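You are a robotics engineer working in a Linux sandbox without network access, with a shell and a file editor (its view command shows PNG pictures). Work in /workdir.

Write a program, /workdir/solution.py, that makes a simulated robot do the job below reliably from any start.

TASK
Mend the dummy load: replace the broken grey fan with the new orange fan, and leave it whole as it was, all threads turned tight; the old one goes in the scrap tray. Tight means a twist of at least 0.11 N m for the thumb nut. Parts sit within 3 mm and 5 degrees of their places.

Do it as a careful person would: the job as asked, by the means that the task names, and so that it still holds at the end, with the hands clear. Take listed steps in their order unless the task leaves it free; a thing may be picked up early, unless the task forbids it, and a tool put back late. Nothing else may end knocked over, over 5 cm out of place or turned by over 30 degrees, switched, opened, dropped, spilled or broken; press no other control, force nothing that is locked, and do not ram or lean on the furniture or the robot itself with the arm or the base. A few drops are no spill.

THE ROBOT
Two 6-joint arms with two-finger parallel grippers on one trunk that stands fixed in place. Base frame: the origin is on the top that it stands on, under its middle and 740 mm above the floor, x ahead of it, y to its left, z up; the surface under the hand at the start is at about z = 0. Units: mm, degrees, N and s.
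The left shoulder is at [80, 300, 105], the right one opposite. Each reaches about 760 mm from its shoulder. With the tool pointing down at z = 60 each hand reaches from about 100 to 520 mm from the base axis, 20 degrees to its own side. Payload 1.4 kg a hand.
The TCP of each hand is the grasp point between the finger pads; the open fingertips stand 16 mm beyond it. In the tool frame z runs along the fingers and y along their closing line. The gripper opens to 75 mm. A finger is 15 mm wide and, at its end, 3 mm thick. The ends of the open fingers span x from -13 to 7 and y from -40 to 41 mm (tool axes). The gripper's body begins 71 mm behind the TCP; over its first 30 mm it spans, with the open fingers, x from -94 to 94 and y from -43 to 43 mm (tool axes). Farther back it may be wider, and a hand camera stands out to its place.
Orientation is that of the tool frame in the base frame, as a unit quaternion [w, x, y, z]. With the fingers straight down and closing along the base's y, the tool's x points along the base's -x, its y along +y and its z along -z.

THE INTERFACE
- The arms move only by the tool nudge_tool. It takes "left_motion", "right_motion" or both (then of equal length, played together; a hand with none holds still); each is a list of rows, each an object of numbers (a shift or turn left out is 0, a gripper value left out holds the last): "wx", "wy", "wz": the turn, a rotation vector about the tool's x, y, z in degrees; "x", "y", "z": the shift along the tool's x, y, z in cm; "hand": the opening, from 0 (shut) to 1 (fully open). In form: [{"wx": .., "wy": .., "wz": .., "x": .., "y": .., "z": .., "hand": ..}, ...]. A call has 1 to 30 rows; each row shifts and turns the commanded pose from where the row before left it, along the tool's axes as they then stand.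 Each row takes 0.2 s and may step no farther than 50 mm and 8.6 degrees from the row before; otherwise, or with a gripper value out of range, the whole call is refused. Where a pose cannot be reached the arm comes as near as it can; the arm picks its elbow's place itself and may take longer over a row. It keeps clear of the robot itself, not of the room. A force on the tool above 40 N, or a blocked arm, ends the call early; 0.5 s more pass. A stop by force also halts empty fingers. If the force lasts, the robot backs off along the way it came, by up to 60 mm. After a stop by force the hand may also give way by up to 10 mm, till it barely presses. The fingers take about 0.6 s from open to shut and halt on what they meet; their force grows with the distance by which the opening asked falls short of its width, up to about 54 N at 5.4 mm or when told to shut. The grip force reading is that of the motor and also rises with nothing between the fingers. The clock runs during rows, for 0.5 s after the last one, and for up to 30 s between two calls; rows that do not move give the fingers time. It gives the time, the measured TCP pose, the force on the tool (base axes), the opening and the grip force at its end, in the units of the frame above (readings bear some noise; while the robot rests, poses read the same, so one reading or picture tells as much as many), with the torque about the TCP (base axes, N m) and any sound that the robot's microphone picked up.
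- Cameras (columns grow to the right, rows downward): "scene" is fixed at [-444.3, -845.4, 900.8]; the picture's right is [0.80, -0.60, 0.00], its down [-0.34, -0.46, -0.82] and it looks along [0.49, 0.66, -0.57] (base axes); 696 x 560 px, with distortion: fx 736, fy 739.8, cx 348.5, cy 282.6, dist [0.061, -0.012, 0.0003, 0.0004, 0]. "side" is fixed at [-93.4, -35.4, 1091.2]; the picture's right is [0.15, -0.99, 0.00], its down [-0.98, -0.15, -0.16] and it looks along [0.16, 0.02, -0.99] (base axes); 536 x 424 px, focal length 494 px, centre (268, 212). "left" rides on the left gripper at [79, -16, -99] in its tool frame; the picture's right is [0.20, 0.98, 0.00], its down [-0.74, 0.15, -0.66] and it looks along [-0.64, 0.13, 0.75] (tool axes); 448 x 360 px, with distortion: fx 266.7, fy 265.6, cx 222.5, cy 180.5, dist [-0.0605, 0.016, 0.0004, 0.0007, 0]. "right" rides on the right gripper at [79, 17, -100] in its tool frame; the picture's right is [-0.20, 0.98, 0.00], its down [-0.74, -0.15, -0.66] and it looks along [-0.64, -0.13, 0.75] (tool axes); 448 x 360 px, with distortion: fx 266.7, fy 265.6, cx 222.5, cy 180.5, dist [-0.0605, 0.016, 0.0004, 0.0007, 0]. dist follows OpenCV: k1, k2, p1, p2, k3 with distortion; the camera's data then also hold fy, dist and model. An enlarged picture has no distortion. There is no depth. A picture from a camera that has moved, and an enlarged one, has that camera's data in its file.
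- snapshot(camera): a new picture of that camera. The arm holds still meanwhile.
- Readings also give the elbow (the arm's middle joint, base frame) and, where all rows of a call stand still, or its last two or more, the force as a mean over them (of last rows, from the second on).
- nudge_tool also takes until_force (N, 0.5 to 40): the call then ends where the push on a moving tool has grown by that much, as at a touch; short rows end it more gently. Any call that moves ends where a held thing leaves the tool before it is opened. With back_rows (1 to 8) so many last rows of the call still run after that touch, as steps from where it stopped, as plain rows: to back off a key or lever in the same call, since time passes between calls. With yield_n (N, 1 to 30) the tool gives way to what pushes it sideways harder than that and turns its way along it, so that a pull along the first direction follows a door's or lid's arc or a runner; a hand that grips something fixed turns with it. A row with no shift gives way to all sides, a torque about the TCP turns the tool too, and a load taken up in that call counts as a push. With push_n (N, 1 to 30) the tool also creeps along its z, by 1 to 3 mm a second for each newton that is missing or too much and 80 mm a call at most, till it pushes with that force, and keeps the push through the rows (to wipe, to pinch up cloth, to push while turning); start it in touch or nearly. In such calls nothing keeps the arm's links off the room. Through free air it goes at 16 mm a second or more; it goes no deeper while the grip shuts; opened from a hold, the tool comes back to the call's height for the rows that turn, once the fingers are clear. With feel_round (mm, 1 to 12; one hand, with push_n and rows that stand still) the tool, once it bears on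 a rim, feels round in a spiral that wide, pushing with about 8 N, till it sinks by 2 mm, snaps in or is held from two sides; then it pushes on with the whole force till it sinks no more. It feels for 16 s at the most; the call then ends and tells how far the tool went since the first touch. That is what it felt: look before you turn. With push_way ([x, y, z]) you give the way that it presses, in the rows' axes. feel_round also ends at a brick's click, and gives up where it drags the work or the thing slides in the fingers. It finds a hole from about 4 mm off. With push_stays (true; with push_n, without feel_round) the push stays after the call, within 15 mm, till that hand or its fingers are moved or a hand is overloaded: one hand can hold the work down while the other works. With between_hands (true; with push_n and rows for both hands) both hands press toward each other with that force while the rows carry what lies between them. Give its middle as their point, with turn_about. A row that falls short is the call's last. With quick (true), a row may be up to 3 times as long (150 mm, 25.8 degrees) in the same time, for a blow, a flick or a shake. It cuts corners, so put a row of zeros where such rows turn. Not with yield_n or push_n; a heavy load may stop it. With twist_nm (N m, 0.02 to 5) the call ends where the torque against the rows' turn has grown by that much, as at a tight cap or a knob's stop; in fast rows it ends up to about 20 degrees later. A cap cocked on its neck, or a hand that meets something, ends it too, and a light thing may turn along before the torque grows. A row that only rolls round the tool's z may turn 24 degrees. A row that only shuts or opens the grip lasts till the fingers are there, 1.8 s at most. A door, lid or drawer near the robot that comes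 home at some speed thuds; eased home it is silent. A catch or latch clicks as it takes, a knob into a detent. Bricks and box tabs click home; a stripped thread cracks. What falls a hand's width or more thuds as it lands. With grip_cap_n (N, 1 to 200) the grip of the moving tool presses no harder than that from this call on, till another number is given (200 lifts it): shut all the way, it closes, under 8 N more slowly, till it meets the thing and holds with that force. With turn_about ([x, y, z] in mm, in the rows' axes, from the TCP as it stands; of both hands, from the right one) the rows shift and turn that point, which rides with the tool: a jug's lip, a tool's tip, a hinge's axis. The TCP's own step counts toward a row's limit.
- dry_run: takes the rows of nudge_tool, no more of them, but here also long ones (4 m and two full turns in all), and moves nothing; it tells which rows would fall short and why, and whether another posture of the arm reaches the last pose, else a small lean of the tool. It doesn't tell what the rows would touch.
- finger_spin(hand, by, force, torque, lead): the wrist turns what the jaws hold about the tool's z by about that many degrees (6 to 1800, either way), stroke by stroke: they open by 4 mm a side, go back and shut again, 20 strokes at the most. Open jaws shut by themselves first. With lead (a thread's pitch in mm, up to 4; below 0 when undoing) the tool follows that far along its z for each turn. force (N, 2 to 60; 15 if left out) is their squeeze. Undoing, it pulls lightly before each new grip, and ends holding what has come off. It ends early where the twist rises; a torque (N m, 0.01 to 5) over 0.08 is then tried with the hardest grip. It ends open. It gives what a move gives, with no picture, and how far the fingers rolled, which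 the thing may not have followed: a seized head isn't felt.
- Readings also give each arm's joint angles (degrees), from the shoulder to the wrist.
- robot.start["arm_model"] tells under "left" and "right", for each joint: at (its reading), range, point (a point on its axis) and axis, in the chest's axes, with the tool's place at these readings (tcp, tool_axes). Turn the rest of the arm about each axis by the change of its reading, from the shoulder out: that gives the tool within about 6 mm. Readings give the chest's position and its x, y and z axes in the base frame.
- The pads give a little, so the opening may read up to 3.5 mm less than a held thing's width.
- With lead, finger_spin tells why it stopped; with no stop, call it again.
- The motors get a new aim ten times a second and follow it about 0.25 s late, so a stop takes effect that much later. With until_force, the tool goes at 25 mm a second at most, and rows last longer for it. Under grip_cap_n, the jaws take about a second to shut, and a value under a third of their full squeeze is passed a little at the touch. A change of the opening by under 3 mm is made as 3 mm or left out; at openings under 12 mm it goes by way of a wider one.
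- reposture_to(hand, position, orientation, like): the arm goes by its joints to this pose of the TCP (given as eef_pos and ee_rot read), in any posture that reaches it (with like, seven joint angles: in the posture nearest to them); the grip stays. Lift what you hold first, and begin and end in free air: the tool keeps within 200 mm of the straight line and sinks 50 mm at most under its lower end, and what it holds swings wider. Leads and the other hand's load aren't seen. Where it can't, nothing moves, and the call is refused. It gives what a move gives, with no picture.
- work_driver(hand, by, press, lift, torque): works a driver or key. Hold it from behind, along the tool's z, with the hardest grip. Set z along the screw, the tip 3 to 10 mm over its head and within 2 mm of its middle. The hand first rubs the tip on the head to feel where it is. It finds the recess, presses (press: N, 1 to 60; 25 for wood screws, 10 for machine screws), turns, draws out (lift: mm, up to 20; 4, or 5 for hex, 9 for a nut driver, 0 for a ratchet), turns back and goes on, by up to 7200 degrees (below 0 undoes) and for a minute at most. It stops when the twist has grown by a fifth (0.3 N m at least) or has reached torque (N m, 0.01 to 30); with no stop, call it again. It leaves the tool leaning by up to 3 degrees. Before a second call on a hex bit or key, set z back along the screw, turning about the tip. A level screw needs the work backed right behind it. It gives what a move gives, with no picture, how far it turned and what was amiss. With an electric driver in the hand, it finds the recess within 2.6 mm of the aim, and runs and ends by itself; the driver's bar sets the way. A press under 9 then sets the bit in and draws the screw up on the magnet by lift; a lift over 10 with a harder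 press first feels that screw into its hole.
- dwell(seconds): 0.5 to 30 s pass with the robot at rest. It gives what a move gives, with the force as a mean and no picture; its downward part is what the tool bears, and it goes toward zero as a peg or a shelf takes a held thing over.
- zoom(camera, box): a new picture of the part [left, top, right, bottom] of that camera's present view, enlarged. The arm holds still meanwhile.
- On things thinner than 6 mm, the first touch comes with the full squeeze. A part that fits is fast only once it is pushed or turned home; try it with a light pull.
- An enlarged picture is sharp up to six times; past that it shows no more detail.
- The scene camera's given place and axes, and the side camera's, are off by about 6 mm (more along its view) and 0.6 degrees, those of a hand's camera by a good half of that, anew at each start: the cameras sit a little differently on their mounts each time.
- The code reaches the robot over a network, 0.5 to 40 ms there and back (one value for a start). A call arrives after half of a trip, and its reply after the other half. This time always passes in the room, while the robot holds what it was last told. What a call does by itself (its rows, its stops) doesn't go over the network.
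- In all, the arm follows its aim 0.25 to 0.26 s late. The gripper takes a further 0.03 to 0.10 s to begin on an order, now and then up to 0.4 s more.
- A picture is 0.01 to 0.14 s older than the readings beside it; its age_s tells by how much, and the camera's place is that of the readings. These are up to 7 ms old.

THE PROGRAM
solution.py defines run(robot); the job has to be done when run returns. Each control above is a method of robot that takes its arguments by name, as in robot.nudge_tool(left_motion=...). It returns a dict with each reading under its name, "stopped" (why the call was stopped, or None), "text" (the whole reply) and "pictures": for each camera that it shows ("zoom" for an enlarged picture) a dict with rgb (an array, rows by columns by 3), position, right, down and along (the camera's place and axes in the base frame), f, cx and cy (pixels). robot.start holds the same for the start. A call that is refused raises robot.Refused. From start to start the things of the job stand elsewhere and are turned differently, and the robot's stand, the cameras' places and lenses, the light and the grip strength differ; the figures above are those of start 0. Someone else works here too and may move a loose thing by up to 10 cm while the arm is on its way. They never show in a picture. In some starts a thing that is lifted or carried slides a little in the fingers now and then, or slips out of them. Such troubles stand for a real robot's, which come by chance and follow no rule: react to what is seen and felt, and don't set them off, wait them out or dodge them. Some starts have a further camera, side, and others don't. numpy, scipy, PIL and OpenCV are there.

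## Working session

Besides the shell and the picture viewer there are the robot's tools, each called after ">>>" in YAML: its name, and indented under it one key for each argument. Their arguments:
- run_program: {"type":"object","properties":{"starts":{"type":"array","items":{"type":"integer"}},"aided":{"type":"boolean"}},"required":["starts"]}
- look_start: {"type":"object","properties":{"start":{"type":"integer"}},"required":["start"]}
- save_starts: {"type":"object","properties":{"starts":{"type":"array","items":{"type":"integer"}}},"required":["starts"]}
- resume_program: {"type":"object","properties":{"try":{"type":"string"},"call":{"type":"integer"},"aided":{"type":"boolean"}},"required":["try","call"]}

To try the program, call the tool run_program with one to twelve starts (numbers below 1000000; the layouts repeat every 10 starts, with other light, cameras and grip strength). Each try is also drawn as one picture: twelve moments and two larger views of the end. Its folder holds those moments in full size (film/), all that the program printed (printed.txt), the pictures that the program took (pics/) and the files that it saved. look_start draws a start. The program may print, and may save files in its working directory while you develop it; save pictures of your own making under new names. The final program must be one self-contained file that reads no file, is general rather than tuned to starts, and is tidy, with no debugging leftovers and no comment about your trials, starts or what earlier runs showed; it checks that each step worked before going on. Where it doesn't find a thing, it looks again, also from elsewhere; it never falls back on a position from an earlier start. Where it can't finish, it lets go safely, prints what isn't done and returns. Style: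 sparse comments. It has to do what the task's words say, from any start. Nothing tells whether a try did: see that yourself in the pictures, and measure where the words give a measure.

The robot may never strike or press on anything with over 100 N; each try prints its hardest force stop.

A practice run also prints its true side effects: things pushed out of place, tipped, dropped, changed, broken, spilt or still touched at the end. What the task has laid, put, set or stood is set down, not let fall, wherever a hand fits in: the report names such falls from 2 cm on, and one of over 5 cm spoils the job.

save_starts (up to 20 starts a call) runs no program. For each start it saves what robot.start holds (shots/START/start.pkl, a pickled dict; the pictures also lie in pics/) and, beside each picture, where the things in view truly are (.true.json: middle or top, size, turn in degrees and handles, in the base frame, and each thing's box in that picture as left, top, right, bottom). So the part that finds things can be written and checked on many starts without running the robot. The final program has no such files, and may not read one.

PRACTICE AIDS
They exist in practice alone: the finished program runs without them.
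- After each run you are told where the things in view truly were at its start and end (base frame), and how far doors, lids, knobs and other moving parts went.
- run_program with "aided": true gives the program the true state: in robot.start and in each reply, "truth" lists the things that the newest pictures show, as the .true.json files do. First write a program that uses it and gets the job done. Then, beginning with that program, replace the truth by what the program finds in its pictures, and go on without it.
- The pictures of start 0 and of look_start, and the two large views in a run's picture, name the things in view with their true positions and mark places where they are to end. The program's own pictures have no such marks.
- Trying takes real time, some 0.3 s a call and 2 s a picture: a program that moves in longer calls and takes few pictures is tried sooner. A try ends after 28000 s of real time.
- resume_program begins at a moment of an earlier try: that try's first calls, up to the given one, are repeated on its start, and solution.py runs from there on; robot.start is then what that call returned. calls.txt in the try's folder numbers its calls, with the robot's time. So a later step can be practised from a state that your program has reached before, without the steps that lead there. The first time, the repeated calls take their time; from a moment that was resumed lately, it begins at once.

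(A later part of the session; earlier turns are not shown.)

```bash
cd /workdir; wc -l dev/p*.py solution.py; cat dev/p8_job.py
```

```text
   103 dev/p0_head.py
   316 dev/p1_vision.py
   124 dev/p2_models.py
    64 dev/p3_chain.py
   230 dev/p4_arm.py
    86 dev/p5_world.py
   306 dev/p6_room.py
   138 dev/p7_find.py
   816 dev/p8_job.py
   110 dev/plan.py
   123 dev/plan_mv.py
   120 dev/plan_tip.py
    93 dev/planlib.py
  2166 solution.py
  4795 total


# ---------------------------------------------------------------- the job

CLEAR = 16.0


def heading(T):
    """The yaw of a tool that points down."""
    return np.degrees(np.arctan2(-T[0, 1], T[1, 1]))


def outward(arm, bearing, reach, z, roll=0.0):
    b = np.radians(bearing)
    return down(*arm.chain.base + reach * np.array([np.cos(b), np.sin(b)]), z, bearing + roll)


class Job:
    def __init__(self, robot):
        self.robot = robot
        self.arms = [Arm(robot, side) for side in ("left", "right")]
        self.hands = {arm.side: arm for arm in self.arms}
        self.fixed = [camera for camera in robot.start["pictures"] if camera not in self.hands]
        self.room = Room(self.arms)
        self.eyes = Eyes(self.arms)
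        self.main = None

    # Finding

    def survey(self):
        room = self.room
        pics = {camera: Picture(data) for camera, data in self.robot.start["pictures"].items()}
        colours = [table_colour(pic, ground(8, 0, (0, 400), (-350, 350))) for pic in pics.values()]
        colours = [colour for colour in colours if colour is not None]
        if not colours:
            raise Trouble("the table cannot be made out")
        room.table_colour = np.median(colours, 0)
        room.table = table_outline([pics[camera] for camera in self.fixed], room.table_colour)
        room.leaflet.X = find_leaflet(list(pics.values()), room.table_colour, room.table)
        for thing in (room.load, room.tray, room.new):
            self.seek(thing, pics if not any(arm.calibrated for arm in self.arms) else None)

    def photograph(self, camera, view=None, points=None):
        if camera in self.hands:
            return self.hands[camera].picture(points)
        return photograph(self.robot, camera, view, points)

    def seek(self, thing, pics=None):
        """Finds a thing anew: with the cameras as they stand, then with a hand's camera from other places."""
        room = self.room
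        last = room.where(thing)
        thing.X = thing.seat = None
        strayed = last is not None and thing in room.parts
        P = ground(20).reshape(-1, 3)
        P = P[within(room.table, P) & (np.min([norm(P[:, :2] - arm.chain.base, axis=1) for arm in self.arms], 0) < 600)]

        def prior(Q):
            if last is None:
                return np.ones(len(Q))
            return 0.05 + 1 / (1 + (norm(Q[:, :2] - last[:2, 3], axis=1) / 120) ** 4)

        chance, visited, finds = prior(P), [], []
        cameras = [a.side for a in self.arms if last is not None and norm(gap(a.tool, last)[:2]) < 250] + self.fixed
        for attempt in range(10):
            candidates = []
            for camera, pic in (pics or {camera: self.photograph(camera) for camera in cameras}).items():
                masks = tints(pic, room.table_colour)
                bare, seen = sampled(pic, P[:, None], masks["table"])
                chance[((bare > 0.9) & seen)[:, 0]] *= 0.05
                visited.append(pic.eye)
                for twin in () if thing is room.new else room.twins(thing):
                    corners = pic.project(apply(room.where(twin), twin.model.points))
                    cv2.fillConvexPoly(masks[thing.tint[0]], cv2.convexHull(np.int32(corners)), 0)
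                found = spots(pic, masks, thing, room)
                found[:, 0] *= prior(found[:, 1:])
                trust = 1.0 if camera in self.fixed else 10.0 if self.hands[camera].calibrated else 0.2
                candidates += [(trust * score, score, x, y, camera, pic) for score, x, y in sorted(found.tolist())[-3:]]
            for rank, (_, score, x, y, camera, pic) in enumerate(sorted(candidates, key=lambda c: -c[0])[:3 + strayed]):
                likely = self.identify(thing, camera, pic, x, y, strayed and camera in self.hands and rank < 2)
                near = norm(P[:, :2] - (x, y), axis=1) < 45
                chance[near] += 10 * (score + 0.5 * bool(likely)) / (1 + attempt) ** 2
                # A stray part may lie anyhow; only a hand's camera shows that well enough.
                finds += [] if strayed and camera in self.fixed else likely
                if any(find[0] > (0.7 if thing in room.parts else 0.5) for find in finds):
                    break
            if finds and max(find[0] for find in finds) > (0.65 - 0.05 * attempt) * strayed:
                _, thing.X, thing.doubt = max(finds, key=lambda find: find[0])
                if thing is room.load:
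                    self.eyes.move_anchor(thing.X, thing.doubt)
                    self.choose_main()
                if thing is room.guard:
                    thing.X = min(thing.X @ turns(0, 0, 0, thing.period), key=lambda X: norm(gap(X, last)[3:]))
                return
            pics, cameras = None, [self.go_and_see(P, chance, visited).side] + (self.fixed if attempt % 3 == 0 else [])
        thing.X = last
        raise Lost(thing, "cannot be found")

    def identify(self, thing, camera, view, x, y, anyhow):
        """Takes a closer look at a spot of the thing's colour. Lists how it may lie there: likeness, pose, doubt."""
        room, arm, height = self.room, self.hands.get(camera), thing.tint[1]
        model, finds = room.assembly() if thing is room.load else thing.model, []
        for floor in FLOORS if thing in room.parts else (0,):
            p = view.at_height(view.project((x, y, height)), floor + height) - height * UP
            if floor and min(abs(room.floor(thing, p + d) - floor) for d in circle(0, 0, 0, 8, 6)) > 2:
                continue
            corners = [p + d for z in (0, model.points[:, 2].max()) for d in circle(0, 0, z, thing.radius + 30, 8)]
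            pic = self.photograph(camera, view, corners)
            radius, others, fits = min(thing.radius + 10, 40), arm.in_the_way() if arm else (), []
            masks = tints(pic, room.table_colour)
            for k, rest in enumerate(thing.rests if arm or thing in room.nuts else thing.rests[:1]):
                yaws = range(0, thing.period, 6) if abs(rest[2, 2]) > 0.9 else range(0, 360, 12)
                f = recognise(pic, model, [flat(*p, a) @ rest for a in yaws], radius, others)
                X = f.X @ inv(rest)
                X = turned(X, np.degrees(np.cross(X[:3, 2], UP)), pic.eye) if arm else X
                fits.append((f.share - 0.02 * bool(k), f, flat(*X[:2, 3], floor, yaw_of(X)) @ rest))
            if anyhow and max(likeness for likeness, *_ in fits + finds) < 0.7:
                f = recognise(pic, model, [shifted(X, p) for X in thing.attitudes()], radius - 8, others, 10)
                f = recognise(pic, model, [f.X, *(f.X @ turn for turn in thing.alike)], 8, others, 10)
                fits.append((f.share - 0.08, f, f.X))
            for likeness, f, X in fits:
                likeness *= np.sqrt(min(f.count / len(model.edges(f.X, pic.eye)) / 0.7, 1))
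                own, orange = (tinted(pic, masks[tint], thing, f.X, others) for tint in (thing.tint[0], "orange"))
                coloured = own > 0.15 and (thing is not room.old or orange < 0.1)
                say('identify', thing.name, camera, p, likeness, f.count, X[:3, 3], tilt_of(X), yaw_of(X), own, orange, 1 * room.could_lie(thing, X))
                if likeness > 0.5 and (thing not in room.parts or coloured and room.could_lie(thing, X)):
                    finds.append((likeness, X, (max(VAGUE[0], 0.06 * norm(pic.eye - p)), VAGUE[1]) if arm else VAGUE))
        return finds

    def go_and_see(self, P, chance, visited):
        """Takes a hand to a new place, from where its camera sees the likeliest of the points."""
        room, views = self.room, []
        for arm in self.arms:
            poses = np.array([outward(arm, b, r, z, roll) for b in range(-100, 101, 20) for r in (190, 260, 320, 370)
                              for z in (155, 125) for roll in range(-100, 101, 40)])
            Q = arm.chain.solve(poses)
            ok = arm.slack(Q) > 4
            ok[ok] = room.clearance(arm, Q[ok], arm.width, arm.held, wary=True) > 20
            ok[ok] = room.overhang(arm, Q[ok]) < 15
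            for T in poses[ok]:
                camera = T @ arm.mount
                x, y, z = apply(inv(camera), P).T
                shown = (np.abs(x) < 0.6 * z) & (y > -0.55 * z) & (y < np.where(np.abs(x) < 0.18 * z, 0.1, -0.15) * z)
                gain = chance @ (shown / (1 + (z / 450) ** 4)) / (1 + norm(gap(arm.tool, T)) / 500)
                views.append((gain * min(norm(visited - camera[:3, 3], axis=1).min() / 80, 1), arm, T, shown))
        for _, arm, T, shown in sorted(views, key=lambda view: -view[0])[:5]:
            try:
                self.travel(arm, T, None if arm.held else 75)
            except NoWay:
                continue
            chance[shown] *= 0.3
            return arm
        raise Trouble("no hand can get to a place to look from")

    # Measuring

    def look(self, arm, thing):
        """Measures a thing that stands about where it was last seen."""
        room = self.room
        host = room.load if thing.seat is not None else thing
        alike = () if host.doubt == KNOWN else host.alike
        if host is room.load:
            x, y, yaw = self.eyes.anchor
            least = host.least if alike else host.least - 0.1
            X = self.eyes.measure(arm, room.assembly(), flat(x, y, 0, yaw), None, alike, least)
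        else:
            guess, play = room.level(thing), (0.6, 8 if abs(thing.rest[2, 2]) < 0.9 else 0.25)
            if room.askew(thing):
                guess, play = thing.X, (4, 8)
            others = room.neighbours(thing, guess[:3, 3]) if thing in room.parts else ()
            X = self.eyes.measure(arm, thing.model, guess, thing.doubt, alike, thing.least, *play, others)
        if X is None:
            raise Lost(host)
        host.X, host.doubt = X, KNOWN
        if thing.fallen and not room.askew(thing):
            thing.X = turned(X, gap(X, room.level(thing))[3:], apply(X, thing.model.centre))
        return room.where(thing)

    def in_tray(self, thing):
        p = apply(inv(self.room.tray.X), self.room.where(thing)[:3, 3])
        return thing.in_hand is None and np.all(np.abs(p) < (60, 50, 30))

    def on_table(self, thing):
        room = self.room
        return thing.in_hand is None and room.foot(thing)[2, 3] < 9 and not (room.askew(thing) or self.in_tray(thing))

    def look_in_hand(self, arm):
        if not (self.eyes.in_hand(arm) or self.eyes.in_hand(arm, (5, 8))):
            raise Trouble(f"the {arm.held.name} cannot be made out in the fingers")

    def look_on_load(self, arm, thing):
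        """Measures how a part sits on the load: shift and turn from where it belongs."""
        room = self.room
        L = self.look(arm, room.load)
        guess = L @ thing.seat
        pic = arm.picture(apply(guess, thing.model.points), 8)
        spread = np.diag(np.square([0.4, 0.4, 3, 0.7, 0.7, 1.5]))
        f = self.eyes.match([pic], thing.model, guess, spread, arm.in_the_way() + [(room.assembly(thing), L)], 0.5)
        e = gap(thing.home, inv(L) @ f.X)
        if f.share < 0.5 or norm(e[:2]) > 3:
            thing.seat, thing.X = None, guess
            raise Lost(thing)
        if thing in room.nuts:
            thing.seat = raised(thing.home, np.clip(e[2] - 0.4, 0, THREAD))
        else:
            thing.seat = thing.home @ flat(*e[:2], 0, e[5])
        return e

    # Moving

    def travel(self, arm, T, width=None):
        if not arm.calibrated:
            self.wake(arm)
        other, goal = self.room.other(arm), arm.chain.solve(T)
        if other.tool[1, 3] / other.chain.base[1] < 0.5 or self.room.apart(arm, goal[None], other.joints)[0] < 50:
            self.rest(other, goal)
        try:
            path = self.room.route(arm, T, width or arm.width)
        except NoWay:
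            self.room.bar(arm, T)
            raise
        self.check(arm, T, arm.follow(path, 2, width=width))

    def slide(self, arm, T, step=10.0):
        self.check(arm, T, arm.go(T, step))

    def check(self, arm, T, stopped):
        if stopped == SHORT:
            self.room.bar(arm, T)
            raise NoWay("a place is out of the arm's reach")
        if stopped:
            raise Trouble("the arm met something on its way")

    def wake(self, arm):
        if arm.tool[2, 3] < 140:
            self.lift(arm, 145 - arm.tool[2, 3])
        arm.calibrate()

    def lift(self, arm, by):
        """Raises the hand by that much, or as far as it goes."""
        poses = np.array([raised(arm.tool, z) for z in np.linspace(by, 0, 8)])
        reached = arm.slack(arm.chain.solve(poses, np.tile(arm.joints, (8, 1)))) > 1
        if reached.any():
            arm.go(poses[reached.argmax()], 12)

    def rest(self, arm, q):
        """Takes the hand up and out of the way of the other arm, which is to stand at q."""
        room, side = self.room, np.sign(arm.chain.base[1])
        poses = np.array([outward(arm, side * b, r, z)
                          for b in range(-50, 31, 10) for r in (180, 240) for z in (155, 125)])
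        Q = arm.chain.solve(poses)
        poses, Q = poses[arm.slack(Q) > 3], Q[arm.slack(Q) > 3]
        merit = room.clearance(arm, Q, 75).clip(None, 40) + room.apart(arm, Q, q).clip(None, 100) / 2
        T = poses[np.argmax(merit - 5 * room.overhang(arm, Q) + poses[:, :3, 3] @ (0, side / 10, 0.1))]
        if norm(gap(arm.tool, T)[:3]) > 20 and arm.follow(room.route(arm, T, arm.width)):
            raise Trouble("the arm met something on its way")

    def bear_down(self, arm, T):
        """Lowers the tool to about T until what it holds rests on something."""
        for depth in (3, 6, 10, 14):
            self.slide(arm, raised(T, -depth), 4)
            if arm.tool[2, 3] > T[2, 3] - depth + 1.8:
                return
        raise Trouble("there is nothing to set it on")

    # Taking and putting

    def rise(self, X):
        """How far a thing at X is lifted before it is carried off."""
        return max(STUD_TOP + 12 - X[2, 3], 12.0) + 40 * norm(X[2, :2]) if X[2, 3] > 40 else 40.0

    def merits(self, thing, poses):
        """For each arm and each grasp, its merit at the best of the poses; deep grasps are better."""
        tools, rise = poses[:, None] @ thing.grasps, max(self.rise(poses[0]), 35)
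        return np.array([self.room.merit(arm, tools, thing, rise).max(0) + 0.5 * (arm is self.main)
                         for arm in self.arms]) - (thing.rest @ thing.grasps)[:, 2, 3] / 20

    def plan(self, thing, goals, loss):
        """An arm and a grasp that serve both where the thing is and at a goal; None if that loses too much merit."""
        here, there = self.merits(thing, self.room.where(thing)[None]), self.merits(thing, goals)
< truncated lines 296-523 >
...t_down(self.bring(thing, lambda: goals), goals)

    def scrap(self, thing):
        tray = self.room.tray
        places = np.vstack([turns(x, y, TRAY_FLOOR) for x, y in ((0, 0), (18, 0), (-18, 0), (0, 12), (0, -12))])
        places = np.array([X for X in places if np.all(np.abs(apply(X, thing.lattice)[:, :2]) < (60, 50))])
        if not self.in_tray(thing) or np.isfinite(self.merits(thing, thing.X[None]).max()):
            arm = self.bring(thing, lambda: tray.X @ places)
            self.set_down(arm, tray.X @ places, tray)
        if not self.in_tray(thing):
            raise Trouble(f"the {thing.name} is not in the tray")

    # The studs

    def mount(self, thing):
        room, nut = self.room, thing in self.room.nuts
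        places = thing.home @ (turns(0, 0, THREAD) if nut else np.eye(4)[None])
        arm = self.bring(thing, lambda: room.load.X @ places)
        merit = room.merit(arm, room.load.X @ places @ inv(thing.in_hand), thing, self.rise(places[0]))
        # A nut is set on with the wrist wound back, so that its first stroke is a long one.
        stroke = np.cumprod([np.isfinite(np.roll(merit, k)) for k in range(min(len(merit), 7))], 0).sum(0)
        place = places[np.argmax(merit + stroke)]
        entry = STUD_TOP - place[2, 3]
        for _ in range(5):
            self.travel(arm, self.holding(arm, place, entry + 14))
            self.line_up(arm, place, entry + 3)
            self.slide(arm, self.holding(arm, place, entry - 4), 2)
            self.look_in_hand(arm)
            e = self.off(arm, place)
            say('lowered', e, entry, arm.reply[arm.side + '_wrist_force'], brief())
            entered = norm(e[:2]) < 2.5 and (nut or e[2] < entry - 1.3)
            if entered and (self.start_thread if nut else self.seat)(arm, place):
                break
            self.slide(arm, raised(arm.tool, entry + 6 - self.off(arm, place)[2]), 4)
        else:
            raise Trouble(f"the {thing.name} does not go onto the studs")
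        self.let_go(arm)
        thing.seat = raised(thing.home, (THREAD - 0.3) * nut)
        if not nut or arm is not self.main:
            self.slide(arm, raised(arm.tool, 25), 8)
            e = self.look_on_load(arm, thing)  # dev
            say('mounted', e, brief())

    def holding(self, arm, place, height):
        """The tool's pose that holds the thing that high over a place on the load."""
        return self.room.load.X @ raised(place, height) @ inv(arm.held.in_hand)

    def off(self, arm, place):
        """Measures the shift and turn of the held thing from a place on the load."""
        return gap(place, inv(self.look(arm, self.room.load)) @ arm.tool @ arm.held.in_hand)

    def line_up(self, arm, place, height):
        self.look_in_hand(arm)
        if norm(self.off(arm, place)[:2]) > 20:
            raise Lost(self.room.load)
        self.slide(arm, self.holding(arm, place, height + 3), 14)
        self.look(arm, self.room.load)
        for _ in range(5):
            arm.settle(self.holding(arm, place, height), point=arm.held.in_hand[:3, 3], tries=3)
            e = self.off(arm, place)
            say('aligned', e)
            if norm(e[:2]) < 0.7 and abs(e[5]) < 0.8:
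                return

    def seat(self, arm, place):
        """Lowers a part along the studs and presses it home."""
        self.slide(arm, self.holding(arm, place, -3), 5)
        for force in (8, 15, 22) if arm.held is self.room.new else (0, 8):
            if force:
                arm.nudge([{"x": 0.0}] * 10, push_n=force, push_way=(-arm.tool[2, :3]).tolist())
            self.look_in_hand(arm)
            e = self.off(arm, place)
            say('pushed', force, e, arm.reply[arm.side + '_wrist_force'], brief())
            if e[2] < 1.2:
                return True
        return False

    def start_thread(self, arm, place):
        """Gives the nut a first stroke, and tells by a light pull whether the thread has taken."""
        arm.grip(0, 20)
        poses = np.array([self.holding(arm, place @ flat(0, 0, 0, -a), -2) for a in range(0, 204, 7)])
        arm.follow(list(itertools.takewhile(lambda q: arm.slack(q) > 3, arm.chain.solve(poses))), 2, twist_nm=0.15)
        say('started', arm.reply[arm.side + '_wrist_force'], brief())
        return not self.comes_off(arm)

    def over(self, nut, yaw, lift=0.0):
        """The tool's pose for turning the nut."""
        return self.room.load.X @ down(*nut.home[:2, 3], GUARD_TOP + 34 + lift, yaw)

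    def roll_range(self, arm, nut):
        """The least and the greatest yaw, in the load's frame, between which the hand can roll on the nut."""
        room = self.room
        middle = arm.chain.bearing((room.load.X @ nut.home)[:3, 3]) - yaw_of(room.load.X)
        yaws = middle + np.arange(-128, 129, 4)
        Q, above = (arm.chain.solve(np.array([self.over(nut, yaw, lift) for yaw in yaws])) for lift in (0, CLEAR))
        ok = (arm.slack(Q) > 3) & (arm.slack(above) > 3)
        clear = np.where(ok, room.clearance(arm, np.nan_to_num(Q), nut.opening, but=[room.load, *room.parts]), 0)
        for margin in (15, 8, 3):
            runs = [list(run) for good, run in itertools.groupby(range(len(ok)), lambda i: clear[i] > margin) if good]
            run = max(runs, key=len, default=[0])
            if yaws[run[-1]] - yaws[run[0]] > 100:
                break
        return yaws[run[0]], yaws[run[-1]]

    def arc(self, nut, start, end, lift):
        return [self.over(nut, yaw, lift) for yaw in np.linspace(start, end, int(abs(end - start) / 22) + 2)[1:]]

    def roll(self, arm, poses, **options):
        return arm.follow(arm.chain.solve(np.array(poses)), quick=True, **options)

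    def yaw_between(self, arm, low, high):
        middle = (low + high) / 2
        return middle + wrap(heading(arm.tool) - yaw_of(self.room.load.X) - middle)

    def reach_nut(self, nut):
        """Brings the open fingers over the nut; gives the arm, the range to roll in and the present yaw."""
        def middle(height):
            T = self.over(nut, np.mean(self.roll_range(arm, nut)), height)
            return T if height <= CLEAR or arm.slack(arm.chain.solve(T)) > 2 else middle(height - 4)

        arm = self.main = max(self.arms, key=lambda a: np.ptp(self.roll_range(a, nut)) + 150 * (a is self.main))
        T = self.over(nut, 0)
        if norm(gap(arm.tool, T)[:2]) > 5 or arm.tool[2, 3] > T[2, 3] + CLEAR + 5 or arm.tool[2, 2] > -0.99:
            for _ in range(4):
                self.travel(arm, middle(28), nut.opening)
                self.look(arm, nut)
                if norm(gap(arm.tool, middle(28))[:2]) < 20:
                    break
            self.slide(arm, middle(CLEAR))
            self.look(arm, nut)
        low, high = self.roll_range(arm, nut)
        if high - low < 60:
            raise Trouble("the hand has no room to turn a thumb nut")
        return arm, low, high, self.yaw_between(arm, low, high)

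    def regrip(self, arm, nut, start, end, force, look):
        """Rolls the open fingers back above the nut, lowers them round its head and shuts them."""
        poses = [self.over(nut, start, CLEAR), *self.arc(nut, start, end, CLEAR)]
        poses += [self.over(nut, end, lift) for lift in (CLEAR, CLEAR / 2, 0)]
        if self.roll(arm, poses, still=2) or norm(gap(arm.tool, poses[-1])[:3]) > 7:
            raise Trouble("the fingers do not get round a thumb nut")
        if look:
            e = self.look_on_load(arm, nut)  # dev
            say('nut', e, gap(arm.tool, self.over(nut, end)))
        # The fingertips have to stay clear of the guard's dome.
        arm.settle(self.over(nut, end), (3.5, 3.5, 1.4, 3, 3, 5), tries=3)
        say('grip', gap(arm.tool, self.over(nut, end)))
        arm.grip(0, force)
        if not -4.5 < arm.width - nut.width < 2:
            arm.grip(nut.opening)
            raise Lost(self.room.load)

    def unscrew(self, nut):
        """Turns the nut till it is off the thread, and lifts it."""
        arm, low, high, yaw = self.reach_nut(nut)
        for stroke in range(int(6000 / (high - low))):
            self.regrip(arm, nut, yaw, low, 30 if stroke else 200, stroke % 3 == 0)
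            if self.roll(arm, self.arc(nut, low, high, 0.5), still=2, twist_nm=0.3 if stroke else 0.5):
                arm.grip(nut.opening)
                raise Trouble("a thumb nut does not turn")
            nut.seat = raised(nut.home, min(nut.seat[2, 3] - GUARD_TOP + PITCH * (high - low) / 360, THREAD))
            yaw, tool = high, arm.tool
            if nut.seat[2, 3] > GUARD_TOP + THREAD - 0.6 and self.comes_off(arm):
                return self.pick_up(arm, nut, tool)
            arm.grip(nut.opening)
        raise Trouble("a thumb nut does not come off")

    def twist(self, arm):
        """The twist that the fingers put on the nut, less the wrist's own friction."""
        readings = [arm.reply] + [arm.note(self.robot.dwell(seconds=0.5)) for _ in range(2)]
        return np.mean([r[arm.side + "_moment"][2] for r in readings]) - 0.06

    def tighten(self, arm, nut, yaw, low):
        """Turns on in small steps while the twist grows; tells whether it has got high enough."""
        arm.resync()
        arm.grip(0, 200)
        for step in range(15):
            if yaw < low + 4:
                return False
            yaw -= 4
            arm.follow(arm.chain.solve(np.array([self.over(nut, yaw + a) for a in (2, 0)])))
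            twist = self.twist(arm)
            say('twist', yaw - low, twist, (arm.aim - arm.q)[5])
            if twist > TWIST or (step > 3 and twist < 0.05):
                return twist > TWIST
        return False

    def screw(self, nut):
        """Turns the nut till it is tight, as felt twice with the wrist at different rolls."""
        arm, low, high, yaw = self.reach_nut(nut)
        tight = 0
        for stroke in range(int(7200 / (high - low))):
            start = high if not tight or yaw < (low + high) / 2 else (low + yaw) / 2
            self.regrip(arm, nut, yaw, start, 20, stroke % 3 == 0)
            stopped = tight or self.roll(arm, self.arc(nut, start, low, -0.5), twist_nm=0.12)
            tight = tight + 1 if stopped and self.tighten(arm, nut, self.yaw_between(arm, low, high), low) else 0
            if stopped:
                arm.resync()
            arm.grip(nut.opening)
            yaw = self.yaw_between(arm, low, high)
            nut.seat = raised(nut.home, max(nut.seat[2, 3] - GUARD_TOP - PITCH * (start - yaw) / 360, 0))
            if tight == 2:
                self.slide(arm, raised(arm.tool, 20), 12)
                e = self.look_on_load(arm, nut)
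                say('tight', e, brief())
                if e[2] < 3.3:
                    return
                self.unscrew(nut)
                raise Trouble("a thumb nut has jammed on its way down")
        raise Trouble("a thumb nut does not get tight")

    def choose_main(self):
        spans = [min(np.ptp(self.roll_range(arm, nut)) for nut in self.room.nuts)
                 - norm(self.room.load.X[:2, 3] - arm.chain.base) / 5 for arm in self.arms]
        self.main = self.arms[int(np.argmax(spans))]

    # The steps

    def take_off(self, nut):
        if nut.seat is not None:
            self.unscrew(nut)
        self.park(nut)

    def put_on(self, thing):
        if thing.seat is None:
            self.mount(thing)
        if thing in self.room.nuts:
            self.screw(thing)

    def steps(self):
        room = self.room
        return [("find the things", self.survey),
                *((f"take off thumb nut {i + 1}", self.take_off, nut) for i, nut in enumerate(room.nuts)),
                ("take off the guard", self.park, room.guard),
                ("put the grey fan in the tray", self.scrap, room.old),
                ("fit the orange fan", self.put_on, room.new),
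                ("fit the guard", self.put_on, room.guard),
                *((f"fit and tighten thumb nut {i + 1}", self.put_on, nut) for i, nut in enumerate(room.nuts))]

    def back_off(self):
        for arm in self.arms:
            if arm.calibrated and arm.tool[2, 3] < 135:
                if not arm.held and 10 < arm.width < 65:
                    arm.grip(arm.width + 10)
                self.lift(arm, min(35, 140 - arm.tool[2, 3]))

    def recover(self, thing):
        room, arm = self.room, self.main
        if thing.home is not None and thing.X is not None and room.load.X is not None:
            if norm(gap(room.load.X @ thing.home, thing.X)[:2]) < 12:
                arm = min(self.arms, key=lambda a: norm(gap(a.tool, thing.X)[:3]))
                thing.seat = raised(thing.home, THREAD * (thing in room.nuts))
                try:
                    self.look_on_load(arm, thing)
                    return
                except Lost as lost:
                    if lost.thing is room.load:
                        thing.seat = None
        last = room.where(thing)
        self.seek(thing)
        # If it was there all along, it shows poorly in this light.
        if last is not None and norm(gap(last, thing.X)[:2]) < 15:
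            thing.misses += 1

    def insist(self, step, *things):
        lost, patience = None, 12
        self.room.keep_off(MARGIN)
        for attempt in itertools.count():
            try:
                if attempt:
                    self.back_off()
                if lost:
                    self.recover(lost)
                    lost = None
                return step(*things)
            except (Trouble, self.robot.Refused) as trouble:
                say('TROUBLE', repr(trouble), traceback.format_exc(limit=-3), brief())
                patience -= 0.25 if isinstance(trouble, NoWay) else 1
                if patience <= 0:
                    raise
                lost = getattr(trouble, "thing", lost)

    def withdraw(self, arm):
        """Puts down what the hand still holds, and takes it away from the work."""
        if arm.held:
            self.set_down(arm, self.parking(arm.held, arm))
        if arm.calibrated:
            self.back_off()
            self.rest(arm, self.room.other(arm).joints)

    def do(self):
        steps = self.steps()
        try:
            while steps:
                self.insist(*steps[0][1:])
                say('done', steps[0][0], brief()); checkpoint(self, str(len(self.steps()) - len(steps)))
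                steps.pop(0)
            print("Done: the orange fan is in, the guard and the nuts are back on, the grey fan is in the tray.")
        except Exception as trouble:
            say('FAILED', traceback.format_exc(limit=-3))
            print(f"Stopped, as {trouble}. Not done:", ", ".join(step[0] for step in steps) + ".")
        for arm in self.arms:
            try:
                self.insist(self.withdraw, arm)
            except Exception as trouble:
                print(f"The {arm.side} hand stays where it is, as {trouble}.")


def run(robot):
    Job(robot).do()
```

```bash
cd /workdir; sed -n 290,530p dev/p8_job.py
```

```text
                         + [np.full(len(spots), 999)], 0).clip(300) ** 2 for oks in (first, second))
        best, most = None, -np.inf
        order = np.argsort(far / 300 + norm(spots - X[:2, 3], axis=1) / 5)
        for rank, (x, y) in enumerate(spots[np.r_[order[:12], order[12:300:6]]]):
            if rank >= 12 and best is not None:
                break
            poses = turns(x, y, 0) @ thing.rest
            there = [room.merit(a, poses[:, None] @ thing.grasps, thing, 40) + (a is self.main) for a in self.arms]
            leave, take = (np.max([np.where(ok, m, -np.inf).max(1) for m, ok in zip(there, oks)], 0)
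                           for oks in (first, second))
            merit = leave + take
            if merit.max() > most + 0.3:
                best, most = poses[merit > merit.max() - 0.3], merit.max()
        if best is None and room.make_do():
            return self.relay(thing, goals)
        if best is None:
            raise Trouble(f"no hand can bring the {thing.name} to its place")
        return best

    def parking(self, thing, arm):
        room, base = self.room, arm.chain.base
        spots = room.free_spots(thing)
        middle = arm.tool[:2, 3] if room.load.X is None else room.load.X[:2, 3]
        cost = norm(spots - middle, axis=1) + 3 * np.abs(norm(spots - base, axis=1) - 265).clip(35)
        # The ground between the arms stays free for handing things on.
        cost += 3 * (430 - norm(spots - base * (1, -1), axis=1)).clip(0, 70) + 3 * (130 - spots[:, 0]).clip(0)
        points = np.c_[spots, np.full(len(spots), 10)]
        cost -= 2 * room.distance(points, [thing]).clip(0, thing.radius + 70)
        cost -= 1.5 * room.distance(points, [room.load, room.tray, *room.parts], 130.0)
        grasp = inv(thing.in_hand) if arm.held is thing else thing.grasps[0]
        for least, share in ((1.5, 0.3), (-5, 0)):
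            for x, y in spots[np.argsort(cost)[:200]]:
                poses = turns(x, y, 0) @ thing.rest
                if np.mean(room.merit(arm, poses @ grasp, thing, 40) > least) > share:
                    return poses
        raise Trouble(f"there is no room to put the {thing.name} down")

    def reach_round(self, arm, thing, grasp):
        """Brings the open fingers round the thing; False if it turns out to lie otherwise than thought."""
        room = self.room
        X = room.where(thing)
        over = apply(X, thing.model.points)[:, 2].max() + 36 - (X @ grasp)[2, 3]
        self.travel(arm, raised(X @ grasp, max(self.rise(X), 35, over * (thing.seat is None))), thing.opening)
        if norm(gap(X, self.look(arm, thing)) / (12, 12, 12, 20, 20, 10)) > 1:
            return False
        for height in (24, 0):
            T = raised(room.where(thing) @ grasp, height)
            self.slide(arm, T)
            for _ in range(3):
                T = raised(self.look(arm, thing) @ grasp, height)
                if norm(gap(arm.tool, T) / (1.5, 1.5, 2, 2, 2, 1.5)) < 1:
                    break
                arm.settle(T, (0.8, 0.8, 1.0, 1, 1, 0.8), tries=2)
                if height:
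                    break
        if norm(gap(arm.tool, T) / (4, 4, 4, 5, 5, 5)) > (1.5 if thing.fallen else 1):
            raise Trouble(f"the fingers do not get round the {thing.name}")
        return True

    def take(self, arm, thing, grasp):
        room = self.room
        if not self.reach_round(arm, thing, grasp):
            return
        tool = arm.tool
        arm.grip(0, 40)
        # The scrap fan may as well be held across its plug.
        if not -4.5 < arm.width - thing.width < (9 if thing is room.old and thing.seat is None else 2):
            arm.grip(thing.opening)
            raise Lost(thing if thing.seat is None else room.load)
        if thing.seat is not None and not self.comes_off(arm, 18 if thing is room.old else 8):
            arm.grip(thing.opening)
            raise Trouble(f"the {thing.name} does not come off")
        self.pick_up(arm, thing, tool)

    def free_up(self, thing):
        """Lifts a thing out of a corner with whatever grip there is room for, and lays it on open ground."""
        room, tools = self.room, []
        for yaw in range(0, 360, 10):
            T = down(*apply(thing.X, thing.model.centre), yaw)
            _, across, deep = apply(inv(T) @ thing.X, thing.model.points).T
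            touch = max(deep[side * across > np.max(side * across) - 1.5].min() for side in (1, -1))
            if np.ptp(across) < thing.opening - 6:
                tools.append(T @ pose((0, (across.max() + across.min()) / 2, touch - 9)))
        merits = [(merit, arm, T) for arm in self.arms if tools
                  for merit, T in zip(room.merit(arm, np.array(tools), thing, 40), tools)]
        merit, arm, T = max(merits, key=lambda m: m[0], default=(-np.inf, None, None))
        if np.isinf(merit) and not room.make_do():
            raise Lost(thing, "lies where no hand gets at it")
        if np.isfinite(merit) and self.reach_round(arm, thing, inv(thing.X) @ T):
            T, X = arm.tool, thing.X
            arm.grip(0, 20)
            arm.held, thing.in_hand = thing, inv(T) @ X
            self.slide(arm, raised(T, self.rise(X)), 6)
            T = self.best_goal(arm, self.parking(thing, arm)) @ inv(thing.in_hand)
            self.travel(arm, raised(T, 40))
            self.slide(arm, raised(T, 14))
            self.bear_down(arm, raised(T, 6))
            raise Lost(self.let_go(arm))

    def comes_off(self, arm, most=6):
        """Pulls ever harder, up to about that force (N), and tells if the hand rose freely."""
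        T = arm.tool
        for pull in range(5, 18, 3):
            stopped = arm.go(raised(T, pull), 3, still=2)
            force = -arm.reply[arm.side + "_wrist_force"][2]
            say('pull', pull, arm.tool[2, 3] - T[2, 3], arm.reply[arm.side + '_wrist_force'])
            if not stopped and force < 6 and arm.tool[2, 3] > T[2, 3] + 2.5:
                return True
            if stopped or force > most:
                break
        arm.go(T, 5)
        return False

    def pick_up(self, arm, thing, tool):
        """Lifts the thing, which the fingers gripped with the tool at that pose."""
        X = self.room.where(thing)
        arm.held, thing.seat, thing.in_hand = thing, None, inv(tool) @ X
        thing.in_hand[1, 3] = 0
        self.slide(arm, raised(tool, self.rise(X)), 6)
        try:
            self.look_in_hand(arm)
        except Trouble:
            self.slide(arm, tool, 6)
            raise Lost(self.let_go(arm))

    def best_goal(self, arm, goals):
        thing = arm.held
        merit = self.room.merit(arm, goals @ inv(thing.in_hand), thing, self.rise(goals[0]))
        return goals[merit.argmax()] if np.isfinite(merit.max()) else None

    def let_go(self, arm):
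        arm.resync()
        thing = arm.release()
        arm.grip(thing.opening)
        return thing

    def bare(self, arm, thing, X):
        """Whether the hand's camera shows nothing but table where the thing is to stand."""
        P = np.vstack([circle(*X[:2, 3], 0, r, 16) for r in np.linspace(3, thing.radius + 10, 4)])
        pic = arm.picture()
        table, seen = (a[:, 0] for a in sampled(pic, P[:, None], tints(pic, self.room.table_colour)["table"]))
        standing = [(t.model, self.room.where(t)) for t in self.room.standing([self.room.stand])]
        seen &= ~covered(pic.eye, P, arm.in_the_way() + standing, 4.0)
        say('bare', seen.sum(), np.sum(seen & (table < 0.5)))
        return np.sum(seen & (table < 0.5)) < 3 + 0.1 * seen.sum()

    def set_down(self, arm, goals, tray=None):
        room, thing = self.room, arm.held
        goal = self.best_goal(arm, goals)
        if goal is None:
            raise Trouble(f"the {thing.name} cannot be put there as it is held")
        self.travel(arm, raised(goal @ inv(thing.in_hand), self.rise(goal)))
        self.look_in_hand(arm)
        if tray:
            before = tray.X
            goal = self.look(arm, tray) @ inv(before) @ goal
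        elif not self.bare(arm, thing, goal):
            room.shunned.append(goal[:2, 3])
            raise Trouble("something lies in the way")
        T = goal @ inv(thing.in_hand)
        self.slide(arm, raised(T, 8))
        self.bear_down(arm, T)
        self.let_go(arm)
        self.slide(arm, raised(arm.tool, 35), 12)
        thing.X, thing.doubt = room.level(thing), KNOWN
        if arm.tool[2, 2] < -0.8:
            self.look(arm, thing)

    def holder(self, thing):
        return next((arm for arm in self.arms if arm.held is thing), None)

    def bring(self, thing, goals):
        """Gets the thing, upright, into a hand that can put it at one of the goals()."""
        for _ in thing.rests:
            if thing.fallen:
                self.tip_up(thing)
        return self.fetch(thing, goals, 4)

    def tip_up(self, thing):
        """Turns a fallen thing upright; one that is upside down, onto its side."""
        if thing.inverted and thing in self.room.nuts and not self.holder(thing):
            spins = thing.X @ turns(0, 0, 0)
            merits = [self.merits(thing, X[None]).max(0) for X in spins]
            thing.X = spins[np.argmax([max(merit[0] + 10, merit.max()) for merit in merits])]
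        spots = self.room.free_spots(thing)
        reach = np.min([norm(spots - arm.chain.base, axis=1) for arm in self.arms], 0)
        order = np.argsort(norm(spots - thing.X[:2, 3], axis=1) + 3 * np.abs(reach - 280).clip(40))
        goals = np.vstack([turns(x, y, 0) for x, y in spots[np.r_[order[:60:4], order[60:240:20]]]])
        X = pose(R=rot((0, SHY, 0))) @ thing.rests[thing.fallen - 1 if thing.inverted else 0]
        goals = goals @ raised(X, -apply(X, thing.model.points)[:, 2].min())
        self.set_down(self.fetch(thing, lambda: goals, 7), goals)

    def fetch(self, thing, goals, loss):
        """Gets the thing into a hand that can put it at one of the goals(), regrasping on the table if need be."""
        relays = 0
        for _ in range(8):
            arm = self.holder(thing)
            if arm and self.best_goal(arm, goals()) is not None:
                return arm
            if arm:
                self.set_down(arm, self.parking(thing, arm))
            elif thing.seat is None and np.isinf(self.merits(thing, thing.X[None]).max()):
                self.free_up(thing)
            elif plan := self.plan(thing, goals(), loss if relays < 2 else np.inf):
                self.take(plan[0], thing, plan[1])
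            else:
                between = self.relay(thing, goals())
                arm, grasp = self.plan(thing, between, np.inf)
                self.take(arm, thing, grasp)
                if arm.held:
                    relays += 1
                    self.set_down(arm, between)
        raise Trouble(f"the {thing.name} could not be taken")

    def park(self, thing):
        if not self.on_table(thing):
            goals = self.parking(thing, self.holder(thing) or self.main)
            self.set_down(self.bring(thing, lambda: goals), goals)

    def scrap(self, thing):
        tray = self.room.tray
        places = np.vstack([turns(x, y, TRAY_FLOOR) for x, y in ((0, 0), (18, 0), (-18, 0), (0, 12), (0, -12))])
        places = np.array([X for X in places if np.all(np.abs(apply(X, thing.lattice)[:, :2]) < (60, 50))])
        if not self.in_tray(thing) or np.isfinite(self.merits(thing, thing.X[None]).max()):
            arm = self.bring(thing, lambda: tray.X @ places)
            self.set_down(arm, tray.X @ places, tray)
        if not self.in_tray(thing):
            raise Trouble(f"the {thing.name} is not in the tray")

    # The studs

    def mount(self, thing):
        room, nut = self.room, thing in self.room.nuts
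        places = thing.home @ (turns(0, 0, THREAD) if nut else np.eye(4)[None])
        arm = self.bring(thing, lambda: room.load.X @ places)
        merit = room.merit(arm, room.load.X @ places @ inv(thing.in_hand), thing, self.rise(places[0]))
        # A nut is set on with the wrist wound back, so that its first stroke is a long one.
        stroke = np.cumprod([np.isfinite(np.roll(merit, k)) for k in range(min(len(merit), 7))], 0).sum(0)
        place = places[np.argmax(merit + stroke)]
        entry = STUD_TOP - place[2, 3]
        for _ in range(5):
```

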